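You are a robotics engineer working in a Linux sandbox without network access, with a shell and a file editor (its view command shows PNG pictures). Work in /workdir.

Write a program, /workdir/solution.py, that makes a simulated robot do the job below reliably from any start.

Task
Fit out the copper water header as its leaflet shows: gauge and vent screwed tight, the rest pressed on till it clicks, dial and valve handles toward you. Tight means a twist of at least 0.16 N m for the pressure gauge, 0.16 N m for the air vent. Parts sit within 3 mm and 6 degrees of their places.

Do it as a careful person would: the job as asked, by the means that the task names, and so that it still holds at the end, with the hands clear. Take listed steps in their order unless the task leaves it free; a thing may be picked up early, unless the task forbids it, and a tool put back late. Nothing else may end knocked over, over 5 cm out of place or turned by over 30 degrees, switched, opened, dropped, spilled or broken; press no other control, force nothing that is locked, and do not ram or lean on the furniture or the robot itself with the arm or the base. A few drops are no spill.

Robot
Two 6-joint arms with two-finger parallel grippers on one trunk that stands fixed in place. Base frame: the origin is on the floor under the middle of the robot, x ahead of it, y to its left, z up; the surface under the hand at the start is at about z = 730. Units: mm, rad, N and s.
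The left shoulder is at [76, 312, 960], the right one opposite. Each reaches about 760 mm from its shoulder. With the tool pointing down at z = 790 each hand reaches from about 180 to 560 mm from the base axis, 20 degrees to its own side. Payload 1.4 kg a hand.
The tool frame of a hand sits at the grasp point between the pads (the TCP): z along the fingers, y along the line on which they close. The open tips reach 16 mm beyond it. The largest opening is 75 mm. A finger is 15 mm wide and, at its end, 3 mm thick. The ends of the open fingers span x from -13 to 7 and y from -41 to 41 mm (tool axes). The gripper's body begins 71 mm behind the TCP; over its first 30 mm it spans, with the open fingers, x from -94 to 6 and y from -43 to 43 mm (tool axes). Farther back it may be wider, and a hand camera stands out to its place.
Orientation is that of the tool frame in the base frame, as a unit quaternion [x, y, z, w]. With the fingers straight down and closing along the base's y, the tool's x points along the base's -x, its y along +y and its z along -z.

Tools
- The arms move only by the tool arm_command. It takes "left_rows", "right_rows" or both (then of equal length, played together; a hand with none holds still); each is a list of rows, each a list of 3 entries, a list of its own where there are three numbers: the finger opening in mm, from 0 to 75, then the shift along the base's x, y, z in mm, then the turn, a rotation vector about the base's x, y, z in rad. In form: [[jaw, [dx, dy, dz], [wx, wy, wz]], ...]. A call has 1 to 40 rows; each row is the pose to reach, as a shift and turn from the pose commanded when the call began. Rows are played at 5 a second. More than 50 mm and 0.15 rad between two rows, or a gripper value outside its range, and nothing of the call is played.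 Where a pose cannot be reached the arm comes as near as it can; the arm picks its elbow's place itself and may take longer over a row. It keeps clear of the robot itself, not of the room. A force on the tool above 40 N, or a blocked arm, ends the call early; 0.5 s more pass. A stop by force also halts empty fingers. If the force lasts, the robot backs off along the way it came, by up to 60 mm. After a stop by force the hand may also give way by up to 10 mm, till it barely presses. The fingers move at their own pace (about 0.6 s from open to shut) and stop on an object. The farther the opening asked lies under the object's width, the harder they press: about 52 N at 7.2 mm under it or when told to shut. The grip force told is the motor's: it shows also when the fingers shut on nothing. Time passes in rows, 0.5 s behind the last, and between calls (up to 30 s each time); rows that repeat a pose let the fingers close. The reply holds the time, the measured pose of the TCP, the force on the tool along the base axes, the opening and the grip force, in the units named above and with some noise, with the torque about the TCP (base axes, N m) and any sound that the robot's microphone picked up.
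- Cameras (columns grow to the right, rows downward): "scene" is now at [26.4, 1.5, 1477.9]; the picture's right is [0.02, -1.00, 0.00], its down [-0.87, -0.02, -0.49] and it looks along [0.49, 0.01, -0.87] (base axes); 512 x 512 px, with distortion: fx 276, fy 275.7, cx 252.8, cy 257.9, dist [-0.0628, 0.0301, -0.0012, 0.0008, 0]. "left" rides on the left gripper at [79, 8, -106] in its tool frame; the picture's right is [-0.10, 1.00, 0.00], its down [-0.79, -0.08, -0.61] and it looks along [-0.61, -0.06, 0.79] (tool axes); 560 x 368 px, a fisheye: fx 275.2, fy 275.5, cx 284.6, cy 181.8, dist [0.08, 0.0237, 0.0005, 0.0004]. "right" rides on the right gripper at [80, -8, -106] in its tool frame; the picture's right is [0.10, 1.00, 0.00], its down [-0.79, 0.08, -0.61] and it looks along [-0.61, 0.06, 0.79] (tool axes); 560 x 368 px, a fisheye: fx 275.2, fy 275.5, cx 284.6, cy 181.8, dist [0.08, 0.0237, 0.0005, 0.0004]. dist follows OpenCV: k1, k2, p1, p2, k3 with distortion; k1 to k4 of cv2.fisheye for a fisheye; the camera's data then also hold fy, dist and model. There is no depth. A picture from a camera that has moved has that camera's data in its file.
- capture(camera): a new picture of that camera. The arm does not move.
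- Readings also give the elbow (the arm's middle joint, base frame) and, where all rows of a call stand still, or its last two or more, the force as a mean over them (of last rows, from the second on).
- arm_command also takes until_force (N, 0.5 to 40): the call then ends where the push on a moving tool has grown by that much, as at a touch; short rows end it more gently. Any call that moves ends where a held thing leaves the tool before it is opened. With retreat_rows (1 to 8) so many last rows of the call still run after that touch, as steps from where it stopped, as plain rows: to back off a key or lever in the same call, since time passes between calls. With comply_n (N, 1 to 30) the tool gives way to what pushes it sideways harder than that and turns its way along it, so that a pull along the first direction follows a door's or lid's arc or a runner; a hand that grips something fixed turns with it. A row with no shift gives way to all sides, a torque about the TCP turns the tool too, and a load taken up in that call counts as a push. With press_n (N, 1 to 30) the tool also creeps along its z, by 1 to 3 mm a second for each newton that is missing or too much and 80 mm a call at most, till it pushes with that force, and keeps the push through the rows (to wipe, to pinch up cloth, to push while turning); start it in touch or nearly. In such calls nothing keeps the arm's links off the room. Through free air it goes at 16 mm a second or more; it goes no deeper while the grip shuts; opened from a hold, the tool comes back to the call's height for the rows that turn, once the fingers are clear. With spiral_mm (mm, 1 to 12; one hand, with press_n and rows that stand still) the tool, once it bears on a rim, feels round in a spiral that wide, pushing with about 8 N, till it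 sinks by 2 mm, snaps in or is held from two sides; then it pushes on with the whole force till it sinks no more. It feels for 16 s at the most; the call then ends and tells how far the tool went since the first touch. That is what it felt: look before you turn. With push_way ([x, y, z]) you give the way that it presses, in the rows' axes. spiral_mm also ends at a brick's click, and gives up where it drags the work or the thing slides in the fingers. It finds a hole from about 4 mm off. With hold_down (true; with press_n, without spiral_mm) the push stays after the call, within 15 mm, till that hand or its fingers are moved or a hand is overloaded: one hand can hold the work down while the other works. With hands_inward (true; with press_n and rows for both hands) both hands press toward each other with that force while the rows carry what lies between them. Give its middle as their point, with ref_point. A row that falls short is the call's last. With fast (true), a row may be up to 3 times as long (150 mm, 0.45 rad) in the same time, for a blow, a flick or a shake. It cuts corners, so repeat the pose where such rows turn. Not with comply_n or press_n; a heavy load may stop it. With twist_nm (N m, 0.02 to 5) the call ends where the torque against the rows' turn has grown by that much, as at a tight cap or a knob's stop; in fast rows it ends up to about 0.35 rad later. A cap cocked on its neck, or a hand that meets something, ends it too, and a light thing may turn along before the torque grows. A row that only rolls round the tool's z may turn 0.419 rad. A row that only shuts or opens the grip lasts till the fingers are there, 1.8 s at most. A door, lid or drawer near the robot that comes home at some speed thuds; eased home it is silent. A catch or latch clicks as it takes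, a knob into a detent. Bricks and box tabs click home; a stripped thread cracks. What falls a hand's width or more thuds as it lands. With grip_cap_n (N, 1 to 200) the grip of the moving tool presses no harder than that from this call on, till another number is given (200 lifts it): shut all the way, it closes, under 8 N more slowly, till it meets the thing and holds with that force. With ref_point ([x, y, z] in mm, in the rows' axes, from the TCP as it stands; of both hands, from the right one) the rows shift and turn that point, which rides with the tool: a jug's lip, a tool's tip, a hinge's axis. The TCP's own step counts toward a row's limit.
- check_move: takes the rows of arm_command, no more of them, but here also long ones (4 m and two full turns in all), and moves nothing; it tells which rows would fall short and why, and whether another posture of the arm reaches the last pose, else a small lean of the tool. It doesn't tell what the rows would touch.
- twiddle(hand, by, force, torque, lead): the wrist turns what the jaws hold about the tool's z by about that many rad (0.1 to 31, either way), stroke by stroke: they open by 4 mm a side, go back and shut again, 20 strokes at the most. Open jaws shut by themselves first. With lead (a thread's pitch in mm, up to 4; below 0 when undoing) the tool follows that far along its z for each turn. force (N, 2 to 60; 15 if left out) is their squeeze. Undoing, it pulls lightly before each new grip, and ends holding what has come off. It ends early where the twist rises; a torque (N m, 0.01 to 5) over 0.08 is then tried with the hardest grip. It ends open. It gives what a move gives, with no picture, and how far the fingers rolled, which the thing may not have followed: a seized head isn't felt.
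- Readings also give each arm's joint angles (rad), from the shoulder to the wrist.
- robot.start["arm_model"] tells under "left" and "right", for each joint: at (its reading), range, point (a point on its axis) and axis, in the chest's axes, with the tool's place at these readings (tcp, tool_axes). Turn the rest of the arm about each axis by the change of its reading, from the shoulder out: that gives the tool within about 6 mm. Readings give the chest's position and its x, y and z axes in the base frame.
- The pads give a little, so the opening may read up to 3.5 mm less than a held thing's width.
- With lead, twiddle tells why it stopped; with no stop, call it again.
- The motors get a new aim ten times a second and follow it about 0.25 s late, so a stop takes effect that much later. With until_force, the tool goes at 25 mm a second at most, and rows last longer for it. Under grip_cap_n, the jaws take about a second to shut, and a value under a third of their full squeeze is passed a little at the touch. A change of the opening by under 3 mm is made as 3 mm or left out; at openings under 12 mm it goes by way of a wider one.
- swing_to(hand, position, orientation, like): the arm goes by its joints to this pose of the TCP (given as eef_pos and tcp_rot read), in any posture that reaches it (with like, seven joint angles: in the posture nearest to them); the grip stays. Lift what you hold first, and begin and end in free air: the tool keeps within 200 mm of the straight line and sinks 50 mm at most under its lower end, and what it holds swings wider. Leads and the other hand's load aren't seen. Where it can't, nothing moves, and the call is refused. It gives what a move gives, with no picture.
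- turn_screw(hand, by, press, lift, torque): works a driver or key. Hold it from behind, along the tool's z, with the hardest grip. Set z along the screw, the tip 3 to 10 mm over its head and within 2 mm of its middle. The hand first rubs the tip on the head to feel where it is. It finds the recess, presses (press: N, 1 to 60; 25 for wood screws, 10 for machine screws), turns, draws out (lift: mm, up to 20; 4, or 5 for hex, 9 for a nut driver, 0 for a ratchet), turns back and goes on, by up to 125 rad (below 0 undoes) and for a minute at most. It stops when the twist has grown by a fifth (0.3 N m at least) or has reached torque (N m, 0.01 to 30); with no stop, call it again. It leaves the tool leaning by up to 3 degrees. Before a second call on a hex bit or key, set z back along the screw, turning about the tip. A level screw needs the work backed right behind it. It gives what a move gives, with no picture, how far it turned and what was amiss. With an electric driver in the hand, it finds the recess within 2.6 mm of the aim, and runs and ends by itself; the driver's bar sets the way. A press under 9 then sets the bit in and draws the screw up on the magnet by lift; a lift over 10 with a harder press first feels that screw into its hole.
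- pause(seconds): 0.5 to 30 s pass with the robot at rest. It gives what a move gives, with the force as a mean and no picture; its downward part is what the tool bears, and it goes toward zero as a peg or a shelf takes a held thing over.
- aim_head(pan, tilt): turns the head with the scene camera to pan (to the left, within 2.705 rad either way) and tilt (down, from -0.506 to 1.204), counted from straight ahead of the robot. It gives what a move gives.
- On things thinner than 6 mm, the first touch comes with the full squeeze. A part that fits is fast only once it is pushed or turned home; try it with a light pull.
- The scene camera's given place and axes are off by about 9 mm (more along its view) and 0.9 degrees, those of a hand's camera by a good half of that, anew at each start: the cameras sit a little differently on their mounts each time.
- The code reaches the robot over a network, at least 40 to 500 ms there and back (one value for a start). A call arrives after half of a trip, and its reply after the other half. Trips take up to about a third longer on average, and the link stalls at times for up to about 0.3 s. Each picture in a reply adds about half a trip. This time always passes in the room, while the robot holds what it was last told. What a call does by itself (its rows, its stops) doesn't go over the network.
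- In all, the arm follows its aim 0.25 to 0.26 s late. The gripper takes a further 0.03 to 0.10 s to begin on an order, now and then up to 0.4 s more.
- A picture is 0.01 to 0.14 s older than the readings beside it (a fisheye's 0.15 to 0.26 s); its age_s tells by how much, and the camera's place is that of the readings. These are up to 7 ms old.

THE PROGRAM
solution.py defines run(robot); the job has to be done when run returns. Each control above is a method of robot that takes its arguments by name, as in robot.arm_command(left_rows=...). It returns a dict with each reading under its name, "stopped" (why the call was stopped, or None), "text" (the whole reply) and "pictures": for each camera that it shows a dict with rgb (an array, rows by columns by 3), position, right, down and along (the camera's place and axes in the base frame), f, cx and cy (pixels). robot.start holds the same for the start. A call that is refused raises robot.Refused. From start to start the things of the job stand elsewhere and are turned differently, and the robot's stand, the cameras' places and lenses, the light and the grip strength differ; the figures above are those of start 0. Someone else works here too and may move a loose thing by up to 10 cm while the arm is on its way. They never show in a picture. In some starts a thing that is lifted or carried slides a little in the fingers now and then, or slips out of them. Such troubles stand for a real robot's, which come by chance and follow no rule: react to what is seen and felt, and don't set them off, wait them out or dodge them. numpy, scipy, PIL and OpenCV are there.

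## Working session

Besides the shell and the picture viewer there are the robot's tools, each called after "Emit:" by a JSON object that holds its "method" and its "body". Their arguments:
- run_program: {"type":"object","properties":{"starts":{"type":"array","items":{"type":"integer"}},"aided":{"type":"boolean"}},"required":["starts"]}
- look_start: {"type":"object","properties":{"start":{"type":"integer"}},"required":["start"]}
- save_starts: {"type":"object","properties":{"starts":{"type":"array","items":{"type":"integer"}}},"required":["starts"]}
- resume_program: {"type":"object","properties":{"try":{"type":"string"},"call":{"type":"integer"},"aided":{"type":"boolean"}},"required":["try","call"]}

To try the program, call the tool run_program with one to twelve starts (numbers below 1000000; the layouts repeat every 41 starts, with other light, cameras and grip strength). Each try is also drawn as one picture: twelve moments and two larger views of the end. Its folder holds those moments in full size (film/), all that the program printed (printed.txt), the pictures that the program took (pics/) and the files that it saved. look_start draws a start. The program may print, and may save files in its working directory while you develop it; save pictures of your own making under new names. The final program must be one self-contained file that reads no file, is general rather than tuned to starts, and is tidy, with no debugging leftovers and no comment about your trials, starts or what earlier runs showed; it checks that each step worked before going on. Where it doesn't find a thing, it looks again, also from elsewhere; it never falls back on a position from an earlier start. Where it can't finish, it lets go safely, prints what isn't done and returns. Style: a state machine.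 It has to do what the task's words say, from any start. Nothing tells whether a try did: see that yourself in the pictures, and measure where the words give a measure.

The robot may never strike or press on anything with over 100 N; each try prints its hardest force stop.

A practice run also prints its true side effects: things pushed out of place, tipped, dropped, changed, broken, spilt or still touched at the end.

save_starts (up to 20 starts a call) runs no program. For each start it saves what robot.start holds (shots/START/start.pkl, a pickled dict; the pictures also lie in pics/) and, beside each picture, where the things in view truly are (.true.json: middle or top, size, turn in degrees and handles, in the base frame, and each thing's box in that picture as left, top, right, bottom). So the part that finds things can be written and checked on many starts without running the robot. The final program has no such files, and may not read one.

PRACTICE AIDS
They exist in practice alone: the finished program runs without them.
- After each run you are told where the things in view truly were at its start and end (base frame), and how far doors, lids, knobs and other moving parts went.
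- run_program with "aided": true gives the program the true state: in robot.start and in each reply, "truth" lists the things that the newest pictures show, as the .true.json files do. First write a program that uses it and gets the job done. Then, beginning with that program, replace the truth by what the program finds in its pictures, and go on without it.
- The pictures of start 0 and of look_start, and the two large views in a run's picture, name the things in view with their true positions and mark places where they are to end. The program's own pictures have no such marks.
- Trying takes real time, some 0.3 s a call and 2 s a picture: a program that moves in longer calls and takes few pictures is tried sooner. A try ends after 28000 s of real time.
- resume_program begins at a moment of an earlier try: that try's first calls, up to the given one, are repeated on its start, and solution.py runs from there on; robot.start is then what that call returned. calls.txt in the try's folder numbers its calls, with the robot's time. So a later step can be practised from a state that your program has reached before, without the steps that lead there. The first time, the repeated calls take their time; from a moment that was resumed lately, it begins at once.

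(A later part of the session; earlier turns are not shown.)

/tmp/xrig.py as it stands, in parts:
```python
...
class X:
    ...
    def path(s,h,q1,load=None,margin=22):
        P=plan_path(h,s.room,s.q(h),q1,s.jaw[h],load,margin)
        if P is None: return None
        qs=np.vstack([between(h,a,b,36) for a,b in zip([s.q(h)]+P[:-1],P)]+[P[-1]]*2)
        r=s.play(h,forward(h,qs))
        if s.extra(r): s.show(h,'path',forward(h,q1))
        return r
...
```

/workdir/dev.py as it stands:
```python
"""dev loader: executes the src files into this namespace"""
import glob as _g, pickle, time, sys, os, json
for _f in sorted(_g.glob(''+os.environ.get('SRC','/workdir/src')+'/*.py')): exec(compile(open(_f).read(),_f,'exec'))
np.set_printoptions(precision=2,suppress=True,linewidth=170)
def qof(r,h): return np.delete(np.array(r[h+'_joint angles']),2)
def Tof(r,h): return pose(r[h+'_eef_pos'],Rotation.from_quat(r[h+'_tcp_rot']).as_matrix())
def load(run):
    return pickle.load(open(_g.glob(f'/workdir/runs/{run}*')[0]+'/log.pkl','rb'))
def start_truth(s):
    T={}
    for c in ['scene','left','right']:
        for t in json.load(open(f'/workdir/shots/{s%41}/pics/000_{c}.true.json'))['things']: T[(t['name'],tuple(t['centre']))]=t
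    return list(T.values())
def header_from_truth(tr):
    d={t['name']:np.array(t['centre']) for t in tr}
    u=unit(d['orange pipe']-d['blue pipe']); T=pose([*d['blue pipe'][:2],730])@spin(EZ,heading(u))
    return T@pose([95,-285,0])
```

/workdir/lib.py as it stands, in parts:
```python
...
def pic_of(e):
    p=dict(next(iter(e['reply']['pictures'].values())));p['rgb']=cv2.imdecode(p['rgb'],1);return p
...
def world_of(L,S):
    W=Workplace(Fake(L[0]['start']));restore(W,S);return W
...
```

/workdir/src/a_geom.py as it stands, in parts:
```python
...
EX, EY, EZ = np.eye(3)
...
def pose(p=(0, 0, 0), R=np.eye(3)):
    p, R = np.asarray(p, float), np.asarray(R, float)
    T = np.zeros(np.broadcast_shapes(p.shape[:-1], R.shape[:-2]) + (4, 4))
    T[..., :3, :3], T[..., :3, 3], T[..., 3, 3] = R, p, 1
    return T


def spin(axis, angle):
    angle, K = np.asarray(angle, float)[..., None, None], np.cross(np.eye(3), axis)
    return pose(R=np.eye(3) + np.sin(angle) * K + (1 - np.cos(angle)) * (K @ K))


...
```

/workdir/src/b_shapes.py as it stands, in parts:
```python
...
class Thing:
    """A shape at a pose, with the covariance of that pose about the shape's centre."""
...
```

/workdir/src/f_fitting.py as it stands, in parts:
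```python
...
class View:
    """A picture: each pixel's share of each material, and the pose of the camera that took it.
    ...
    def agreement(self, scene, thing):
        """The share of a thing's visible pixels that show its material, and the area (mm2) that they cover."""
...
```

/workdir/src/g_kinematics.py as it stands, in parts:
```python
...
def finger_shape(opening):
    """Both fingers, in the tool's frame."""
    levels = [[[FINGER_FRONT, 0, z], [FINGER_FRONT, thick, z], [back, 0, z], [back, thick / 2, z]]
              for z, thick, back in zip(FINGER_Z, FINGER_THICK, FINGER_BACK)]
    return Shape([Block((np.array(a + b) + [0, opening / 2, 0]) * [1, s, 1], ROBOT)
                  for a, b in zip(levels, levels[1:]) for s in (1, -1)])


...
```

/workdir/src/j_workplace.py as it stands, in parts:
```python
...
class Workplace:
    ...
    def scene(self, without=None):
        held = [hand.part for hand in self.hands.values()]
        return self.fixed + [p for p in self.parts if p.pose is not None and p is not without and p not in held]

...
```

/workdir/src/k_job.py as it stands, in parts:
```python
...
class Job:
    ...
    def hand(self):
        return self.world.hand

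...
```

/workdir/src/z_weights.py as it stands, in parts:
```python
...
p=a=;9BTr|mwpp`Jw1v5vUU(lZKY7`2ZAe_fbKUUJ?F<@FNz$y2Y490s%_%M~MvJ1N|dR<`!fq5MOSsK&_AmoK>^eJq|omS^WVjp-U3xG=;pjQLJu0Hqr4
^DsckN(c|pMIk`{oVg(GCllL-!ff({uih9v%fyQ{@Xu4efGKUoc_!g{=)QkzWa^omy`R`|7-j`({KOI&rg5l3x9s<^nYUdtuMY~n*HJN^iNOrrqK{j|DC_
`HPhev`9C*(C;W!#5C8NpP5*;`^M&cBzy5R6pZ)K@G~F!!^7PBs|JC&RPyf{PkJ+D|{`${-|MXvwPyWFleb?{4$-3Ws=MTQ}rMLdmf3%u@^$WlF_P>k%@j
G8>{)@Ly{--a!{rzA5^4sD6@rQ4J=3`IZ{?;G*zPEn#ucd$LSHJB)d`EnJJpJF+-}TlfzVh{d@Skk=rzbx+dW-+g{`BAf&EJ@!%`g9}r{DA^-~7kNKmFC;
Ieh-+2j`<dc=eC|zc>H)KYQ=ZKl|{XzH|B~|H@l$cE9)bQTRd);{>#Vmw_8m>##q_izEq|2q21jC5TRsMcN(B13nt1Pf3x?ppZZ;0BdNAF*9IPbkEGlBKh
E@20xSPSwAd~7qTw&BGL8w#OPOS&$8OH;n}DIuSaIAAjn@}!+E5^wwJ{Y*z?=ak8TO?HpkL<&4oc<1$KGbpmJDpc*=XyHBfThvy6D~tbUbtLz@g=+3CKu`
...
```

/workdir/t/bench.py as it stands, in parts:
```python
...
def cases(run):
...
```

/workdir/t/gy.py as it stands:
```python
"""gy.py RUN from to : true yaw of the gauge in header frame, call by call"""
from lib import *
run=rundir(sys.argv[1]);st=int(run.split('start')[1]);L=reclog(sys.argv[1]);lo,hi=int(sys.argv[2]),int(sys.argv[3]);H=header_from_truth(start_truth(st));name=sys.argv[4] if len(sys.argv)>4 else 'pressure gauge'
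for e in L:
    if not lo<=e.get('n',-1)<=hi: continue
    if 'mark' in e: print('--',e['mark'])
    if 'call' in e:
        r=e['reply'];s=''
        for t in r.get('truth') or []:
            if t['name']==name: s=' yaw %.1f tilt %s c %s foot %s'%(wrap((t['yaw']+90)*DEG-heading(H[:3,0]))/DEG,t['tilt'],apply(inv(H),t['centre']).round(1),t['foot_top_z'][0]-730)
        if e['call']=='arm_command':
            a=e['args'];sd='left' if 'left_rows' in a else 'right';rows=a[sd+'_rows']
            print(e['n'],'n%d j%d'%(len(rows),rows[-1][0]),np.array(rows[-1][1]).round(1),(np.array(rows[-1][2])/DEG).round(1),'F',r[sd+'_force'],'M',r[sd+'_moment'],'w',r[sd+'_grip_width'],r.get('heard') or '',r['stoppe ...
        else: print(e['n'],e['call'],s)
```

```bash
cd /workdir; cat src/h_grasps.py; cat t/full.py; cat rec.py; cat build.py
```

```text
# --------------------------------------------------------------------------
# Grasps, and the hand-overs by way of the bench that bring a part to its place.
# --------------------------------------------------------------------------

PLAY = 13.0  # mm by which the fingers open wider than the part
# Where the usual way to close in on a part fails: with less play, or askew, so that the fingers swing the part round.
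SHIFTS = [(7, 0)] + [(play, side * skew * DEG) for play, skew in ((17, 11), (24, 23), (38, 38)) for side in (1, -1)]


def circle(count):
    return np.arange(count) * 2 * np.pi / count


def lying(height, roll=0.0):
    """A part on its side, with its axis along x at this height."""
    return pose([0, 0, height]) @ spin(EY, np.pi / 2) @ spin(EZ, roll)


class Kind:
    """A kind of part: its shape, how it rests, and the tool's poses in its frame that hold it.

    A hold is (frame, azimuths, width, pad): the pad's point (x, z) goes to the frame's origin, and the
    fingers close across the frame's z.  Plain holds serve for all; makeshifts only fetch a part.
    The entry is how far above its place the part first meets what takes it."""

    def __init__(self, name, shape, length, entry, rests, holds, makeshifts):
        self.name, self.shape, self.entry = name, shape, entry
        self.threaded, self.round = name in ("vent", "gauge"), name in ("vent", "cap", "pipe")
        self.twins = spin(EZ, circle(32 if self.round else 1))
        self.middle = np.array([0, 0, length / 2])
        self.rests = np.array([pose(-apply(T, self.middle) * [1, 1, 0]) @ T for T in [np.eye(4)] + rests])
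        points, found = shape.surface(1.5)[0].astype(np.float32), []
        for plain, group in ((True, holds), (False, makeshifts)):
            for frame, azimuths, width, (x, z) in group:
                for G in frame @ tool_axes(*grid(azimuths, circle(48 if plain else 96))) @ pose([-x, 0, -z]):
                    contact = self._contact(apply(inv(G).astype(np.float32), points), width)
                    if contact > (10 if plain else 6):
                        found.append((G, width, plain, 4 / contact + (0 if plain else 1 + max(z - 9, 0) / 2)))
        self.grasps, self.widths, self.plain, self.flaws = map(np.array, zip(*found))

    @staticmethod
    def _contact(points, width):
        """The length along which the pads bear on the part, or 0 if anything else is in their way."""
        x, y, z = points[:, 0], np.abs(points[:, 1]), points[:, 2]
        inset = np.minimum(np.minimum(FINGER_TIP - z, FINGER_FRONT - x), x - np.interp(z, FINGER_Z, FINGER_BACK))
        bearing = points[(inset > 0) & (y > width / 2 - 1.5) & (z > -12)]
        if len(bearing) < 6 or z.min() < -54 or (y[inset > -2] > width / 2 + 0.5).any():
            return 0.0
        return np.hypot(np.ptp(bearing[:, 0]), np.ptp(bearing[:, 2]))

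    def load(self, grasp):
        """Balls in the tool's frame that cover the part."""
        points = apply(inv(grasp), self.shape.surface(8)[0])
        return np.column_stack([points, np.full(len(points), 0.5)])

    def awkwardness(self, grasps):
        """What it costs to set the part on with these grasps: the hand is to be steep and to see its foot and handle."""
        lean = angle_between(grasps[:, :3, 2], -EZ)
        sight = angle_between(apply(grasps, CAMERA) - self.middle, EZ)
        costs = lean ** 2 / 2 + 6 * (lean > 49 * DEG) + 2.5 * np.maximum(45 * DEG - sight, 0)
        costs += (self.name == "valve") * 0.3 * heading(apply(grasps, CAMERA)) ** 2
        return np.where((sight > 24 * DEG) & (lean < 80 * DEG), costs, np.inf)

    def turned(self, rest, count):
        """A rest in so many headings, or in one if they are all alike."""
        return spin(EZ, circle(1 if self.round and abs(rest[2, 2]) > 0.9 else count)) @ rest


@lru_cache(None)
def kind_of(name):
    def at(height, axis=EZ):
        return pose([0, 0, height], frame_along(axis, EZ if axis is EX else EX))

    def inverted(length):
        return pose([0, 0, length]) @ spin(EY, np.pi)

    def by_ends(length):
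        return pose([0, 0, length / 2]) @ spin(EX, np.pi / 2)

    deep, tip, shallow, edge = (-2.0, -2.0), (1.7, 8.5), (1.7, 10.5), (1.7, 12.0)
    one = [0.0]
    if name == "valve":
        return Kind(name, valve_shape(RED), 64, 21, [lying(13, 67.5 * DEG), lying(13, -67.5 * DEG), inverted(64)],
                    [(at(5), circle(16), 26, tip), (at(58.5), circle(16), 26, tip), (at(55), circle(16), 26, deep)],
                    [(at(z), circle(32), 26, pad) for z in (4, 60) for pad in (shallow, edge)]
                    + [(by_ends(64), one, 64, pad) for pad in (tip, (1.7, 14.0), (1.7, 18.0))])
    if name == "cap":
        return Kind(name, cap_shape(), 30, 21, [lying(13), inverted(30)], [(at(z), one, 26, tip) for z in (15, 19)],
                    [(at(z), one, 26, pad) for z in (15, 24) for pad in (tip, edge)]
                    + [(by_ends(30), one, 30, pad) for pad in (tip, edge)])
    if name == "pipe":
        return Kind(name, pipe_shape(RED), 90, 22, [lying(7.7)],
                    [(at(z), one, 15.5, pad) for z in (60, 76) for pad in (shallow, deep)],
                    [(at(z), one, 15.5, edge) for z in (15, 45, 75)])
    if name == "vent":
        return Kind(name, vent_shape(), 72, 10, [lying(16)], [(at(46), one, 31.8, pad) for pad in ((1.7, 6.0), deep)],
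                    [(at(z), one, 31.8, pad) for z in (33, 54) for pad in (tip, shallow)]
                    + [(at(z), one, 20.5, pad) for z in (10, 14) for pad in (tip, shallow)])
    case, faces = pose([0, 0, 51], frame_along(EX, EZ)), [np.pi / 2, -np.pi / 2]
    return Kind(name, gauge_shape(), 75, 10, [lying(11), lying(11, np.pi)],
                [(at(51), [0, np.pi], 47.8, pad) for pad in (shallow, (0.0, 5.0))] + [(at(57), faces, 22, (0.0, 2.0))],
                [(case, circle(32), 47.8, pad) for pad in (shallow, (1.7, 15.0), (1.7, 19.0))]
                + [(at(51), faces, 22, (1.7, z)) for z in (10, 25)]
                + [(at(z), circle(16), 20.5, pad) for z in (11, 16) for pad in (tip, shallow)])


def jaw_for(width, play=PLAY):
    """The opening with which the fingers pass over a part."""
    return min(width + play, OPEN)


def skewed(tools, skew, part_pose):
    """Tool poses turned about their fingertips, such that a lying part will swing or a standing one tip."""
    axes = unit(np.cross(tools[..., :3, 1], EZ)) if abs(part_pose[2, 2]) > 0.9 else EZ
    tips = pose(apply(tools, [1.7, 0, 8.5]))
    return tips @ pose(R=turn(skew * axes)) @ inv(tips) @ tools


def tool_costs(arm, room, T, jaw, lift=30, slack=0.0):
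    """What it costs to stand at the tool poses T and to rise from them by lift; inf where it can't be done."""
    costs = np.full(len(T), np.inf)
    lowest = apply(T, [[85, 0, -116], [-78, 0, -80]])[..., 2].min(-1)
    k = np.flatnonzero((T[:, 2, 2] < 0.2 + slack / 20) & (np.abs(T[:, 2, 1]) < 0.6) & (lowest > BENCH_Z + 23 - slack))
    (q, ok), (high, ok_high) = arm.solve(T[k]), arm.solve(raised(T[k], lift))
    ok = np.minimum(ok, ok_high) + slack / 100
    good = (ok > 0.025) & (np.abs(q - high).max(-1) < 1)
    k, q, high, ok = k[good], q[good], high[good], ok[good]
    for some in np.array_split(np.arange(len(k)), len(k) // 1500 + 1) if len(k) else ():
        gap = room.clearance(arm, q[some], jaw) + slack
        near = (gap > 0.5) & (T[k[some], 0, 3] < 400)
        gap[near] = np.minimum(gap[near], 10 * (body_gap(arm.side, high[some[near]], jaw) + slack))
        costs[k[some]] = np.where(gap > 0.5, 4 / (np.abs(gap) + 0.5) + 0.05 / ok[some], np.inf)
    return costs + 4 * np.abs(T[:, 2, 1])


def hold_costs(arm, room, kind, poses, grasps, jaws, lift=30, slack=0.0, skew=0.0):
    """For the part at each pose and each grasp: the cost, and the tool's pose (a round part offers many)."""
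    T = (poses[:, None] @ kind.twins)[:, :, None] @ grasps
    T, costs = skewed(T, skew, poses[0]) if skew else T, np.full(T.shape[:3], np.inf)
    for jaw in set(jaws):
        k = jaws == jaw
        costs[:, :, k] = tool_costs(arm, room, T[:, :, k].reshape(-1, 4, 4), jaw, lift, slack).reshape(-1, T.shape[1], k.sum())
    best = costs.argmin(1)
    return costs.min(1), np.take_along_axis(T, best[:, None, :, None, None], 1)[:, 0]


def kind_costs(arm, room, kind, poses, chosen, lift=30, play=PLAY, skew=0.0):
    """hold_costs for some of the kind's own grasps, with their flaws."""
    jaws = np.array([jaw_for(width, play) for width in kind.widths[chosen]])
    costs, tools = hold_costs(arm, room, kind, poses, kind.grasps[chosen], jaws, lift, 0, skew)
    return costs + kind.flaws[chosen] + 2 * (play != PLAY) + 8 * abs(skew), tools


class Route:
    """The carries that bring a part to its place, by way of rests on the bench where need be.

    With no place to go to yet (an errand), the part has to be put down on a steady rest."""

    def __init__(self, arms, room, kind, place, spots, errand=False):
        self.arms, self.room, self.kind, self.place, self.spots, self.errand = arms, room, kind, place, spots, errand
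        rests = np.vstack([kind.turned(rest, 16) for rest in kind.rests if rest[2, 2] > -0.9])
        self.rests = (pose(spots)[:, None] @ rests).reshape(-1, 4, 4)
        upright = self.rests[:, 2, 2] > 0.9
        self.tolls = 1.5 + 1.0 * (kind.round & ~upright)
        self.shaky = upright & (kind.name not in ("valve", "cap"))
        self.table = {side: np.full((len(self.rests), len(kind.grasps)), np.nan, np.float32) for side in arms}
        awkward = np.where(kind.plain, kind.awkwardness(kind.grasps), np.inf)
        usable, self.finals, self.levels = np.isfinite(awkward), {}, []
        for side, arm in arms.items():
            self.finals[side] = awkward.copy()
            self.finals[side][usable] += kind_costs(arm, room, kind, place[None], usable, kind.entry + 24)[0][0]

    def _costs(self, side, rows, columns):
        """The table of each rest's cost for each grasp, worked out as far as it is asked for."""
        rows, columns, table = np.flatnonzero(rows), np.flatnonzero(columns), self.table[side]
        unknown = np.isnan(table[np.ix_(rows, columns)])
        rows, columns = rows[unknown.any(1)], columns[unknown.any(0)]
        count = min(len(rows), len(rows) * len(columns) * len(self.kind.twins) // 40000 + 1)
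        for some in np.array_split(rows, count) if len(rows) else ():
            table[np.ix_(some, columns)] = kind_costs(self.arms[side], self.room, self.kind, self.rests[some], columns)[0]
        return np.nan_to_num(table, nan=np.inf, posinf=np.inf)

    def _remaining(self, depth):
        """For each rest, the cost of going on from it with at most so many more put-downs."""
        while len(self.levels) <= depth:
            ahead = dict(self.finals)
            for side in self.arms if self.levels else ():
                onward = self._costs(side, np.isfinite(self.levels[-1]), self.kind.plain) + self.levels[-1][:, None]
                ahead[side] = np.minimum(ahead[side], onward.min(0))
            self.levels.append(self.tolls + np.min(
                [(self._costs(s, self.tolls > 0, np.isfinite(ahead[s])) + ahead[s]).min(1) for s in self.arms], 0))
        return np.where(self.errand & self.shaky, np.inf, self.levels[depth])

    def first(self, picks):
        """Given each arm's cost of each grasp: the best route's cost, and the arm and grasp that begin it."""
        totals = {side: picks[side] + (np.inf if self.errand else self.finals[side]) for side in self.arms}
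        for depth in range(3 if len(self.rests) else 0):
            if min(t.min() for t in totals.values()) < (5, 9, np.inf)[depth]:
                break
            left = self._remaining(depth)
            for side in self.arms:
                onward = self._costs(side, np.isfinite(left), np.isfinite(picks[side])) + left[:, None]
                totals[side] = np.minimum(totals[side], picks[side] + onward.min(0))
        side = min(totals, key=lambda s: totals[s].min())
        return totals[side].min(), side, totals[side].argmin()

    def goal(self, side, grasp, jaw, may_set_on):
        """Where the part, as it is held now, goes next: its pose there, and whether that is its place."""
        def costs_at(poses, lift=30):
            costs, tools = hold_costs(self.arms[side], self.room, self.kind, poses, grasp[None], np.array([jaw]), lift, 2)
            return costs[:, 0], tools[:, 0] @ inv(grasp)

        options = []
        if may_set_on and not self.errand:
            costs, poses = costs_at(self.place[None], self.kind.entry + 24)
            options.append((costs[0] + self.kind.awkwardness(grasp[None])[0], poses[0], True))
        if len(self.rests) and (self.levels or not options or not np.isfinite(options[0][0])):
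            costs, poses = costs_at(self.rests)
            costs = costs + np.minimum(self._remaining(max(len(self.levels) - 1, 0)), 30 + 9 * self.shaky)
            options.append((costs.min(), poses[costs.argmin()], False))
            # If it fits no rest, it is laid down as flat as the hand can bring it.
            T = tool_axes(*grid(circle(12), np.arange(-30, 91, 15) * DEG)) @ inv(grasp)
            T = pose(-apply(T, self.kind.middle) * [1, 1, 0]) @ T
            T = pose(np.outer(-apply(T, self.kind.shape.surface(4)[0])[..., 2].min(1), EZ)) @ T
            T = (pose(self.spots)[:, None] @ T).reshape(-1, 4, 4)
            costs = tool_costs(self.arms[side], self.room, T @ grasp, jaw) + 40 + (apply(T, self.kind.middle)[:, 2] - BENCH_Z)
            options.append((costs.min(), T[costs.argmin()], False))
        cost, goal, final = min(options, key=lambda option: option[0], default=(np.inf, None, False))
        return (goal, final) if np.isfinite(cost) else (None, False)


def turning_tool(centre, azimuth, lean):
    """The tool with which a threaded part is turned, its pads at centre."""
    return pose(centre) @ tool_axes(azimuth, lean) @ pose([0, 0, -2])


def stroke_range(arm, room, centre, jaw):
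    """The cost, the tool's lean and its first and last azimuth for the best clockwise strokes round an upright axis."""
    azimuths, best = heading(centre - shoulder(arm.side)) + np.arange(120, -121, -4) * DEG, (np.inf, 0, 0, 0)
    for lean in np.arange(0, 57, 7) * DEG:
        q, ok = arm.solve(turning_tool(centre, azimuths, lean))
        ok = np.minimum(ok, arm.solve(turning_tool(centre + 8 * EZ, azimuths, lean))[1])
        good = np.concatenate([[0], (ok > 0.06) & (room.clearance(arm, q, jaw) > 4), [0]])
        for first, end in np.flatnonzero(np.diff(good)).reshape(-1, 2):
            span = azimuths[first] - azimuths[end - 1]
            if span > 91 * DEG:
                wanted = (184 if span > 183 * DEG else 92) * DEG
                middle = (azimuths[first] + azimuths[end - 1]) / 2
                best = min(best, (np.pi / wanted + 3 * lean - 0.3 * span, lean, middle + wanted / 2, middle - wanted / 2))
    return best


def pushing_tools(point):
    """Tool poses in which the lowest corner of the shut fingertips is at a point."""
    T = tool_axes(*grid(circle(36), np.arange(12, 56, 6) * DEG))
    return pose(point) @ T @ pose([1.5 - FINGER_FRONT, 0, -FINGER_TIP])
def run(robot):
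    J=begin(robot,RESUME);R=J.world.robot;state=State[R.label];line=''
    while state is not State.DONE:
        mark(J,state.name,True)
        try: new=J.step(state)
        except Exception: print('CRASH [%d]'%R.n,traceback.format_exc()[-900:]);break
        if new is State.RECOVER: print('  ^ [%d]'%R.n,J.part and J.part.name)
        if J.troubles>12 and new is State.RECOVER: print('too many troubles');break
        state=new
    mark(J,'END')


# ======== dev only ========
import pickle, os, time, sys, traceback
np.set_printoptions(precision=2, suppress=True, linewidth=170)
def snapshot(W):
    return dict(parts=[{k:list(v) if isinstance(v,list) else v for k,v in p.__dict__.items() if k not in ('shape','kind','base')} for p in W.parts],
                hands={s:dict(arm=(h.arm.error.copy(),h.arm.spread.copy()),fingers=(h.fingers.pose,h.fingers.spread),part=h.part and W.parts.index(h.part),
                              rest={k:v for k,v in h.__dict__.items() if k not in('robot','arm','fingers','part')}) for s,h in W.hands.items()},
                side=W.hand.side,header=W.header and W.header.pose, leaflet=W.leaflet and W.leaflet.pose)
def restore(W,S):
    for p,d in zip(W.parts,S['parts']): p.__dict__.update(d)
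    for s,h in W.hands.items():
        d=S['hands'][s];h.arm.error,h.arm.spread=(a.copy() for a in d['arm']);h.fingers.pose,h.fingers.spread=d['fingers'];h.part=None if d['part'] is None else W.parts[d['part']];h.__dict__.update(d['rest'])
    W.fixed=W.fixed[:1];W.hand=W.hands[S.get('side','left')]
    if S['header'] is not None:
        W.header,W.leaflet=Thing(HEADER,S['header'],FIRM),Thing(LEAFLET,S['leaflet']);W.fixed+=[W.header,Thing(TIMBER,S['header']),W.leaflet]
def job_state(J):
    def enc(v):
        if isinstance(v,Part): return ('PART',J.world.parts.index(v))
        if isinstance(v,Hand): return ('HAND',v.side)
        if isinstance(v,list): return [enc(a) for a in v]
        if type(v).__name__=='State': return ('STATE',v.name)
        if isinstance(v,Route): return ('ROUTE',v.spots,v.errand)
        return v
    return {k:enc(v) for k,v in J.__dict__.items() if k not in('world','views')}
def job_restore(J,d):
    def dec(v):
        if isinstance(v,tuple) and v and isinstance(v[0],str) and v[0] in('PART','HAND','STATE'): return J.world.parts[v[1]] if v[0]=='PART' else J.world.hands[v[1]] if v[0]=='HAND' else State[v[1]]
        if isinstance(v,list): return [dec(a) for a in v]
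        return v
    J.__dict__.update({k:dec(v) for k,v in d.items() if k!='hand'})
    if d.get('hand'): J.world.hand=dec(d['hand'])
    if isinstance(J.route,tuple): W=J.world;J.route=Route({s:h.arm for s,h in W.hands.items()},W.room(J.part),J.part.kind,W.place(J.part),*J.route[1:])
def read_log(path):
    out=[]
    with open(path,'rb') as f:
        while True:
            try: out.append(pickle.load(f))
            except Exception: return out
class Rec:
    def __init__(s,robot):
        s.r=robot;s.start=robot.start;s.Refused=robot.Refused;s.n=0;s.f=open('rec.pkl','wb');s.W=None;s.last=robot.start;s.t0=time.time();s.truth={};s.pics=0;s.label='ORIENT'
    def put(s,**k): pickle.dump(dict(n=s.n,**k),s.f);s.f.flush()
    def __getattr__(s,name):
        def call(**k):
            before=snapshot(s.W) if name=='capture' and s.W else None
            r=getattr(s.r,name)(**k);s.n+=1;d=dict(r);d.pop('arm_model',None)
            if name=='capture':
                s.pics+=1;d['pictures']={c:dict(p,rgb=cv2.imencode('.png',p['rgb'])[1]) for c,p in r['pictures'].items()}
                s.truth=r.get('truth')
            else: s.last=r
            s.put(call=name,args=k,reply=d,before=before);return r
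        return call
def mark(J,label,quiet=False):
    R=J.world.robot;R.put(mark=label,world=snapshot(J.world),job=job_state(J),times=(R.last.get('time_s',0),time.time()-R.t0,time.process_time(),R.pics))
    if not quiet: print('[%d] %s t=%.0f real=%.0f cpu=%.0f pics=%d'%(R.n,label,R.last.get('time_s',0),time.time()-R.t0,time.process_time(),R.pics),flush=True)
_look=Workplace.look
def _look_logged(W,hand,*a,**k):
    v=_look(W,hand,*a,**k)
    if isinstance(W.robot,Rec): W.robot.put(view=v.pose,side=hand.side,sure=v.sure,world=snapshot(W),caller=sys._getframe(1).f_code.co_name)
    return v
Workplace.look=_look_logged
def begin(robot,resume=None):
    """resume = (run, call) picks up the last mark made at that call"""
    R=Rec(robot)
    if resume:
        L=read_log('/workdir/runs/%s/rec.pkl'%resume[0]);m=[e for e in L if 'mark' in e and e['n']==resume[1]][0]
        first=L[0]['start'];R.start=first;J=Job(R);restore(J.world,m['world']);job_restore(J,m['job']);R.n=m['n'];R.label=m['mark']
    else: J=Job(R)
    R.put(start={k:v for k,v in R.start.items() if k!='arm_model'});R.W=J.world
    return J
def deg(d): return np.concatenate([d[:3],d[3:]/DEG])
"""build.py final | build.py dev FILE [RUN CALL]"""
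import glob,sys
src='\n\n'.join(open(f).read() for f in sorted(glob.glob('/workdir/src/*.py')))
if sys.argv[1]=='dev':
    src+=open('/workdir/rec.py').read()+'\nRESUME=%r\n'%((sys.argv[3],int(sys.argv[4])) if len(sys.argv)>3 else None,)+open(sys.argv[2]).read()
open('/workdir/solution.py','w').write(src);compile(src,'s','exec');print(len(src.splitlines()),'lines')
```

```bash
cd /workdir; ./py t/gy.py 039_start81 118 140 2>&1 | cut -c1-220 | head -70; cat t/vt.py
```

```text
118 n2 j0 [-0.   0.  -3.3] [0. 0. 0.] F [-0.5, -0.3, -0.3] M [-0.03, -0.01, -0.03] w 21.5  
119 n2 j0 [-0.6  0.2 -3.3] [0.  0.1 0. ] F [-6.9, 2.9, -1.3] M [-0.07, -0.03, -0.01] w 21.5  
120 n2 j0 [ 0.2 -0.  -3.3] [-0.1  0.1  0. ] F [3.0, 0.0, 1.4] M [0.05, 0.65, -0.06] w 21.5  
121 n25 j0 [ 0. -0.  0.] [0. 0. 0.] F [6.7, -1.1, -0.9] M [0.19, 0.68, -0.05] w 21.5  
122 capture  yaw 0.0 tilt 0 c [  0. 190.  98.] foot 61.0
123 n2 j0 [ 0.9 -0.1  1.5] [ 0.2 -0.5  0.3] F [8.4, -2.0, -1.4] M [0.2, 0.82, 0.0] w 21.5  
124 n2 j35 [0. 0. 0.] [0. 0. 0.] F [1.3, 0.3, 0.1] M [0.04, -0.01, 0.01] w 35.3  
125 n5 j35 [-0.6  6.2 44.6] [ 0. -0.  0.] F [-0.3, 0.4, -1.1] M [-0.02, -0.01, -0.02] w 35.3  
126 capture  yaw 0.0 tilt 0 c [  0. 190.  98.] foot 61.0
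-- CHOOSE
-- SCREW
127 n16 j70 [-1.2 -6.5  2.5] [ 6.1  7.4 89.8] F [2.1, -1.2, 0.4] M [-0.03, -0.01, 0.01] w 70.5  
128 capture  yaw 0.0 tilt 0 c [  0. 190.  98.] foot 61.0
129 n4 j70 [  1.4  -2.4 -30.8] [ 0.4 -0.8  0.7] F [2.0, -0.7, 0.1] M [0.01, 0.02, 0.01] w 70.5  
130 capture  yaw 0.0 tilt 0 c [  0. 190.  98.] foot 61.0
131 n3 j70 [ -0.   -2.  -16.2] [-0.2 -0.4 -0.4] F [3.5, -0.1, -0.2] M [-0.02, 0.03, 0.01] w 70.5  
132 n2 j70 [-0.8  0.  -1.3] [-0.   0.2 -0.3] F [0.8, 0.7, 0.2] M [-0.02, -0.01, -0.02] w 70.5  
133 n2 j0 [0. 0. 0.] [0. 0. 0.] F [-4.6, 0.7, -0.1] M [-0.05, -0.02, 0.0] w 46.9  
134 n18 j0 [-0.3  3.2  0.7] [  -0.2   -0.6 -110.7] F [10.1, -1.0, 0.4] M [0.24, 1.29, 0.04] w 46.9  
135 n2 j0 [ 1.4  1.4 -2.7] [ 0.1 -0.4  0. ] F [-2.4, 1.3, -0.7] M [0.08, 0.35, 0.03] w 46.9  
136 n2 j70 [-0.  0.  0.] [0. 0. 0.] F [2.5, -1.8, 0.7] M [0.05, 0.01, -0.01] w 69.9  
137 n22 j70 [ 1.2 -2.8  2.5] [  0.3   2.2 147. ] F [7.1, -1.5, 0.2] M [-0.03, 0.05, 0.0] w 69.9  
138 n6 j70 [0.8 0.7 0. ] [ 0.2  0.5 33.4] F [3.7, -0.9, -1.2] M [0.02, -0.02, -0.04] w 69.9  
139 n2 j70 [-0.6  1.   2.7] [0.  0.  0.6] F [3.1, -0.2, 0.0] M [0.0, 0.06, -0.03] w 69.9  
140 capture  yaw -110.0 tilt 0 c [  0. 190.  98.] foot 60.0
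"""vt.py RUN... : true lean of seated valves and pipes as it changes"""
from lib import *
for run in sys.argv[1:]:
    st=int(rundir(run).split('start')[1]);L=reclog(run);H=header_from_truth(start_truth(st));P={p.name:p for p in kit()};out={};state=''
    for e in L:
        if 'mark' in e: state=e['mark'];cur=e['job']['part'];name=kit()[cur[1]].name if cur else ''
        if e.get('call')=='arm_command' and e['reply'].get('heard') and name and name.split()[-1] in('valve','pipe'): out.setdefault(name.split()[0],[]).append('*%s%d*'%(name.split()[1][0],e['n']))
        if e.get('call')=='capture':
            for t in e['reply'].get('truth') or []:
                p=P.get(t['name'])
                if p is None or p.kind.name not in('valve','pipe'): continue
                d=apply(inv(H),t['centre'])-apply(p.place,[5,0,32] if p.kind.name=='valve' else [0,0,45])
                if np.linalg.norm(d)<5:
                    s='%s(%d,%d)t%d'%(p.kind.name[0],round(d[0]),round(d[1]),t['tilt']);o=out.setdefault(p.name.split()[0],[]);last=[x for x in o if x[0]==s[0]]
                    if not last or last[-1].split('@')[0]!=s: o.append(s+'@%d%s'%(e['n'],state[:2]))
    for k,v in out.items(): print(run[9:],k,' '.join(v))
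```

```bash
cd /workdir; cp -r src old/s3; cat lib.py | head -80; cat t/pp.py | head -40; cat lab2c.txt; ls data | wc -l
```

```text
"""dev helpers"""
from dev import *
from PIL import Image
MOUNT0={h:pose([79.5,8*s,-106],Rotation.from_matrix(np.array([[-0.096*s,-0.787,-0.609],[0.9953,-0.076*s,-0.059*s],[0,-0.612,0.791]])).as_matrix()) for h,s in SIGN.items()}
MS=pickle.load(open('/workdir/fing.pkl','rb'))[1]
LF=pickle.load(open('/workdir/leaf.pkl','rb'))
def leaf(st,H): x0,a=LF[st%41];return H@pose([x0-6,0,0])@spin(EZ,a*DEG)@pose([97,0,0])
def hsv_shares(rgb):
    f=cv2.GaussianBlur(rgb,(0,0),0.7).astype(np.float32)/255
    hsv=cv2.cvtColor(f,cv2.COLOR_RGB2HSV);h,s,v=hsv[...,0],hsv[...,1],hsv[...,2]
    wood=(h>20)&(h<55)&(s>.15)&(s<.65)&(v>.35)
    m=np.median(f[wood],0) if wood.sum()>3000 else np.array([.7,.6,.42])
    g=np.array([.70,.60,.42])/m; f=np.clip(f*(g/g.mean()*g.mean()**.5).astype(np.float32),0,1)
    hsv=cv2.cvtColor(f,cv2.COLOR_RGB2HSV);h,s,v=hsv[...,0],hsv[...,1],hsv[...,2]
    S=np.zeros(rgb.shape[:2]+(MATERIALS,),np.float32)
    cu=(h>12)&(h<32)&(s>.52)&(v>.15); S[...,COPPER]=S[...,ORANGE]=cu
    S[...,BRASS]=(h>=35)&(h<55)&(s>.74)&(v>.25)
    S[...,RED]=((h<=12)|(h>340))&(s>.5)&(v>.15); S[...,BLUE]=(h>195)&(h<245)&(s>.45)&(v>.2)
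    dark=(v<.3)&(s<.45)|(v<.12); S[...,BLACK]=dark*.7; S[...,BORE]=(v<.3)*.7;S[...,ROBOT]=dark*.3
    S[...,WHITE]=S[...,PAPER]=S[...,DIAL]=(s<.2)&(v>.45)
    S[...,WOOD]=wood
    return cv2.GaussianBlur(S,(0,0),0.6)
class Cam(View):
    def __init__(s,p,T,spread=None,pivot=(0,0,0)): s.lens=Lens(p);s.pose=T;s.spread=spread;s.pivot=pivot;s.riders=[]
class RawView(Cam):
    def __init__(s,p,*a): super().__init__(p,*a); s.rgb=p['rgb'].astype(np.float32); s.mask=None; s.last=np.zeros(0),np.zeros(0)
    def edges(self,pixels,normals,labels,reach):
        if not len(pixels): return np.zeros(0),np.zeros(0)
        st=np.arange(-reach-2,reach+2.01,.25); line=pixels[:,None]+normals[:,None]*st[:,None]; tang=normals[:,::-1]*[1,-1]
        c=sum(cv2.remap(self.rgb,*(line+tang[:,None]*k).astype(np.float32).transpose(2,0,1).copy(),cv2.INTER_CUBIC,borderMode=cv2.BORDER_REPLICATE) for k in(-.7,0,.7))/3
        n=len(st); d=c[:,n//2+6:n//2+11].mean(1)-c[:,n//2-10:n//2-5].mean(1)
        pr=(c*unit(d)[:,None]).sum(-1); g=(pr[:,6:]-pr[:,:-6])[:,5:-5]; s2=st[8:-8]
        b=np.clip(np.argmax(g*np.exp(-.5*(s2/(1.5*reach))**2),1),1,len(s2)-2); r=np.arange(len(b))
        a0,a1,a2=g[r,b-1],g[r,b],g[r,b+1]; den=a0-2*a1+a2
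        off=s2[b]+.25*np.clip(.5*(a0-a2)/np.where(den<-1e-6,den,-1e9),-1,1)
        thick=(labels[:,1]==labels[:,2])&(labels[:,3]==labels[:,4])
        w=np.clip((a1-8)/25,0,1)*(b>1)*(b<len(s2)-2)*thick
        if self.mask is not None: q=pixels.astype(int); w=w*(self.mask[q[:,1],q[:,0]]==0)
        self.last=off,w
        return off,w
COL=dict(red=RED,blue=BLUE,white=WHITE,orange=ORANGE)
@lru_cache(None)
def shape_of(n):
    w=n.split()
    return valve_shape(COL[w[0]]) if w[1]=='valve' else pipe_shape(COL[w[0]]) if w[1]=='pipe' else dict(cap=cap_shape,vent=vent_shape,gauge=gauge_shape)[w[1]]()
def is_part(t): return t['name'].split()[-1] in('valve','pipe','cap','vent','gauge')
def part_poses(t):
    """the poses that fit a truth entry (yaw = heading of its local x)"""
    k=t['name'].split()[-1]; c=np.array(t['centre']); sz=np.array(t['size'])
    mid=[0,-5,32] if k=='valve' else [0,0,sz[2]/2]
    Fix=spin(EZ,-np.pi/2)   # my x (handle, dial) = its -y
    out=[]
    if t['tilt']==0: Rs=[spin(EZ,t['yaw']*DEG)]
    else:
        Rs=[]; zr=t['foot_top_z'][1]-t['foot_top_z'][0]
        ro=np.arange(0,360,1.)*DEG; R=spin(EY,t['tilt']*DEG)@spin(EZ,ro)
        ext=np.abs(R[:,2,:3])@sz; e=np.abs(ext-zr)
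        for i in range(360):
            if e[i]<1.6 and e[i]<=e[i-1] and e[i]<e[(i+1)%360]: Rs.append(spin(EZ,t['yaw']*DEG-heading(R[i,:3,0]))@R[i])
    return [pose(c)@R@pose(-np.array(mid))@Fix for R in Rs]
def montage(ims,cols,name='a',rot=True):
    ims=[i[::-1,::-1] if rot and i.shape[0]!=i.shape[1] else i for i in ims]
    w=max(i.shape[1] for i in ims);h=max(i.shape[0] for i in ims);M=np.zeros((h*((len(ims)+cols-1)//cols),w*cols,3),np.uint8)
    for k,i in enumerate(ims): M[k//cols*h:k//cols*h+i.shape[0],k%cols*w:k%cols*w+i.shape[1]]=i
    Image.fromarray(M).save(f'/workdir/v/{name}.png')
def overlay(rgb,view,scene,s=2,things=None,col=(0,255,0)):
    im=cv2.resize(rgb,None,fx=s,fy=s,interpolation=cv2.INTER_CUBIC)
    px=view.contour(scene,things or scene)[2]
    q=np.rint((px+.5)*s-.5).astype(int); im[q[:,1],q[:,0]]=col; im[q[:,1],q[:,0]+1]=col
    return im
PAL=np.array([[90,90,90],[190,160,110],[200,220,200],[120,0,160],[200,90,30],[230,200,0],[10,10,10],[255,0,0],[0,60,255],[255,255,255],[0,130,0]],np.float32)
def paint(S): return np.clip(S[...,:11].astype(np.float32)@PAL/255,0,255).astype(np.uint8)
exec(open('/workdir/rec.py').read())
class Fake:
    Refused=RuntimeError
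    def __init__(s,start): s.start=start
    def capture(s,camera): return {'pictures':{camera:s.p}}
    def aim_head(s,**k): pass
def rundir(run): return sorted(glob.glob(f'/workdir/runs/{run}*'))[0] if not os.path.isdir(f'/workdir/runs/{run}') else f'/workdir/runs/{run}'
import glob
"""pp.py RUN cols scale n... : raw and painted pictures side by side"""
from lib import *
L=reclog(sys.argv[1]);cols,sc=int(sys.argv[2]),float(sys.argv[3]);ns=list(map(int,sys.argv[4:]));ims=[]
for e in L:
    if e.get('call')=='capture' and e['n'] in ns:
        rgb=pic_of(e)['rgb']
        for im in (rgb,paint(material_shares(rgb))):
            im=np.ascontiguousarray(cv2.resize(im,None,fx=sc,fy=sc,interpolation=cv2.INTER_AREA)[::-1,::-1]);cv2.putText(im,str(e['n']),(5,20),0,.7,(0,255,255),2);ims.append(im)
montage(ims,cols,'a',False)
2340
```

```bash
cd /workdir; sed -n 80,140p lib.py; cat t/bench.py | head -50
```

```text
import glob
def reclog(run): return read_log(rundir(run)+'/rec.pkl')
def pic_of(e):
    p=dict(next(iter(e['reply']['pictures'].values())));p['rgb']=cv2.imdecode(p['rgb'],1);return p
def looks(L):
    """list of dict(n,p,side,before,after,view)"""
    out=[]
    for e in L:
        if e.get('call')=='capture': out.append(dict(n=e['n'],e=e,side=e['args']['camera'],before=e['before'],after=None,view=None))
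        elif 'view' in e and out: out[-1].update(after=e['world'],view=e['view'])
    return out
def world_of(L,S):
    W=Workplace(Fake(L[0]['start']));restore(W,S);return W
def cam_of(W,k,p=None):
    p=p or pic_of(k['e'])
    if k['side']=='scene': return Cam(p,stated_pose(p))
    h=W.hands[k['side']];v=Cam(p,k['view']);v.riders=[Thing(finger_shape(round(h.width,1)),h.fingers.pose)]
    return v
"""bench.py out.pkl step RUN... : looks redone offline, errors against the truth"""
from lib import *
P=kit()
def errors(p,T,truth):
    ts=[t for t in truth if is_part(t) and t['name'] in p.name]
    if not ts or T is None: return None
    c=[(apply(T,[5,0,32] if p.kind.name=='valve' else [0,0,t['size'][2]/2])-np.array(t['centre']),t) for t in ts];e,t=min(c,key=lambda c:np.linalg.norm(c[0]))
    tl=angle_between(T[:3,2],EZ)/DEG;tl=min(tl,180-tl) if p.kind.name=='pipe' else tl;tt=min(t['tilt'],180-t['tilt']) if p.kind.name=='pipe' else t['tilt']
    return np.array([*e,tl-tt,0 if p.kind.round else wrap(heading(T[:3,1])-t['yaw']*DEG)/DEG*(abs(T[2,1])<.8)])
def cases(run):
    st=int(rundir(run).split('start')[1]);L=reclog(run);H=header_from_truth(start_truth(st));taken=None
    for e in L:
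        if 'mark' in e:
            state=e['mark'];cur=e['job']['part']
            if state=='PICK': taken=None
        if e.get('call')=='capture': cap=e
        if 'view' in e and cap['before']['header'] is not None:
            h=cap['before']['hands'][e['side']]
            if h['part'] is not None and taken is None: taken=h['rest']['taken']
            yield dict(run=run,n=e['n'],state=state,cur=cur and cur[1],cap=cap,caller=e.get('caller'),side=e['side'],taken=taken,H=H,L=L,old=e)
def redo(c,fresh=True):
    W=world_of(c['L'],c['cap']['before']);W.robot.p=pic_of(c['cap']);hand=W.hands[c['side']]
    for h in W.hands.values(): h.arm.error[:]=h.arm.error
    for p in W.parts:
        if p.pose is not None: p.pose=rigid(p.pose)
    if hand.part:
        hand.taken=rigid(c['taken']);hand.grasp=hand.taken if fresh else rigid(hand.grasp)
    part=W.parts[c['cur']] if c['cur'] is not None else None
    v=W.look(hand,part if c['caller'] in('follow','let_go') else None,c['caller'] in('press','start_thread'));return W,hand,part,v
if __name__=='__main__':
    out=[];Workplace.find=lambda *a,**k:False
    for run in sys.argv[3:]:
        for c in list(cases(run))[::int(sys.argv[2])]:
            if c['state'] in('SURVEY','SEEK','INSPECT') or c['cur'] is None or not eval(os.environ.get('IF','1')): continue
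            W,hand,part,v=redo(c);D=c['H']@inv(W.header.pose);e=errors(part,None if part.pose is None else D@part.pose,c['cap']['reply'].get('truth') or [])
            r=dict(run=run,n=c['n'],kind=part.kind.name,name=part.name,caller=c['caller'],held=bool(hand.part),seated=part.seated,vsure=v.sure,lost=part.pose is None,e=e,T=part.pose,eye=v.eye)
            r['sure']=hand.sure if hand.part else 0 if part.pose is None else support(v,W.scene(),part)[0];r['wide']=bool(hand.part) and not np.allclose(hand.taken,rigid(c['taken']))
            out.append(r)
    pickle.dump(out,open(sys.argv[1],'wb'))
```

```bash
cd /workdir; cat > t/ends.py <<'E'
"""ends.py RUN... : end-for-end evidence in the logged looks"""
from lib import *
sys.path.insert(0,'/workdir/t')
from bench import cases
for run in sys.argv[1:]:
    out={}
    for c in cases(run):
        e=c['old'];W=world_of(c['L'],e['world']);hand=W.hands[c['side']]
        if c['cur'] is None: continue
        ps=[p for p in W.parts if p.kind.name in('valve','cap') and p.pose is not None and not p.fitted]
        cur=W.parts[c['cur']]
        if cur not in ps: continue
        v=View(pic_of(c['cap']),e['view']);v.riders=[Thing(finger_shape(round(hand.width,1)),hand.fingers.pose)]
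        sc=W.scene(cur);rev=pose(2*cur.kind.middle)@spin(EX,np.pi)
        a,b=(np.prod(v.agreement(sc+[t],t)) for t in (Thing(cur.shape,cur.pose),Thing(cur.shape,cur.pose@rev)))
        out.setdefault(cur.name,[]).append('%d%s:%d'%(c['n'],'h' if hand.part else '',a-b))
    for k,v in out.items(): print(run[9:],k,' '.join(v[:26]),flush=True)
E
./py t/ends.py 039_start64 039_start62
```

```text
64 outer stop cap 365:228 367:177 371h:131 373h:80 375h:113 392:245
64 inner stop cap 394:207 396:208 400h:206 402h:220 409:207 414:266 416:263 420h:240 422h:237 424h:242 440:268
64 orange valve 442:-5 444:0 451h:0 454h:-21 463:33 465:72 467:104 472h:124 474h:120 476h:123 491h:116 494:82 496:122
64 white valve 498:0 500:0 504h:0 506h:91 512:67 514:94 516:118 520h:107 522h:103 524h:104 539h:101 542:95 544:139
64 blue valve 548:-109 550:-126 554h:-119 557h:-134 567:-103 569:6 571:0 575h:-28 577h:-64 579h:-60 611:-4 613:-14 616:-30 632:-16 634:-31 648:-1 650:-3 654:-23 672:14 674:-38 688:2 691:-18 695:-30 713:-22 715:-38 729:6
64 red valve 969:-10 971:-2 975h:2 978h:2 985:16 989:-82 991:-126 996h:-110 999h:-90 1002h:-104 1021:-89 1023:-44 1026:-36 1042:-54 1044:-54 1058:-42 1060:-70 1064:-84 1086:-89 1088:-73 1101:-81 1103:-68 1105:-77 1122:-100 1124:-117 1137:-80
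62 outer stop cap 405:264 407:271 411h:249 413h:251 415h:242 430:263
62 inner stop cap 432:269 434:272 438h:244 440h:243 442h:242 456:264
62 orange valve 458:115 460:97 464h:85 466h:99 473:136 475:210 477:196 481h:199 483h:206 490:123 492:87 494:93 498h:108 500h:88 502h:91 506h:80 508h:92 510h:94 514h:88 516h:90 530h:86 533:56 535:58
62 white valve 541:77 543:83 549h:80 551h:106 557:63 559:180 561:165 565h:126 567h:166 573:126 579:93 581:104 585h:110 587h:115 589h:112 602h:108 605:99 607:96
62 blue valve 609:161 611:171 615h:156 617h:88 623:120 629:71 631:94 635h:110 637h:105 639h:100 652h:107 655:71 657:116
62 red valve 659:188 661:169 665h:152 667h:178 673:179 676:197 678:185 682h:182 684h:152 691:128 693:84 695:128 700h:84 702h:87 704h:80 706h:84 718h:84 721:76 723:101
```

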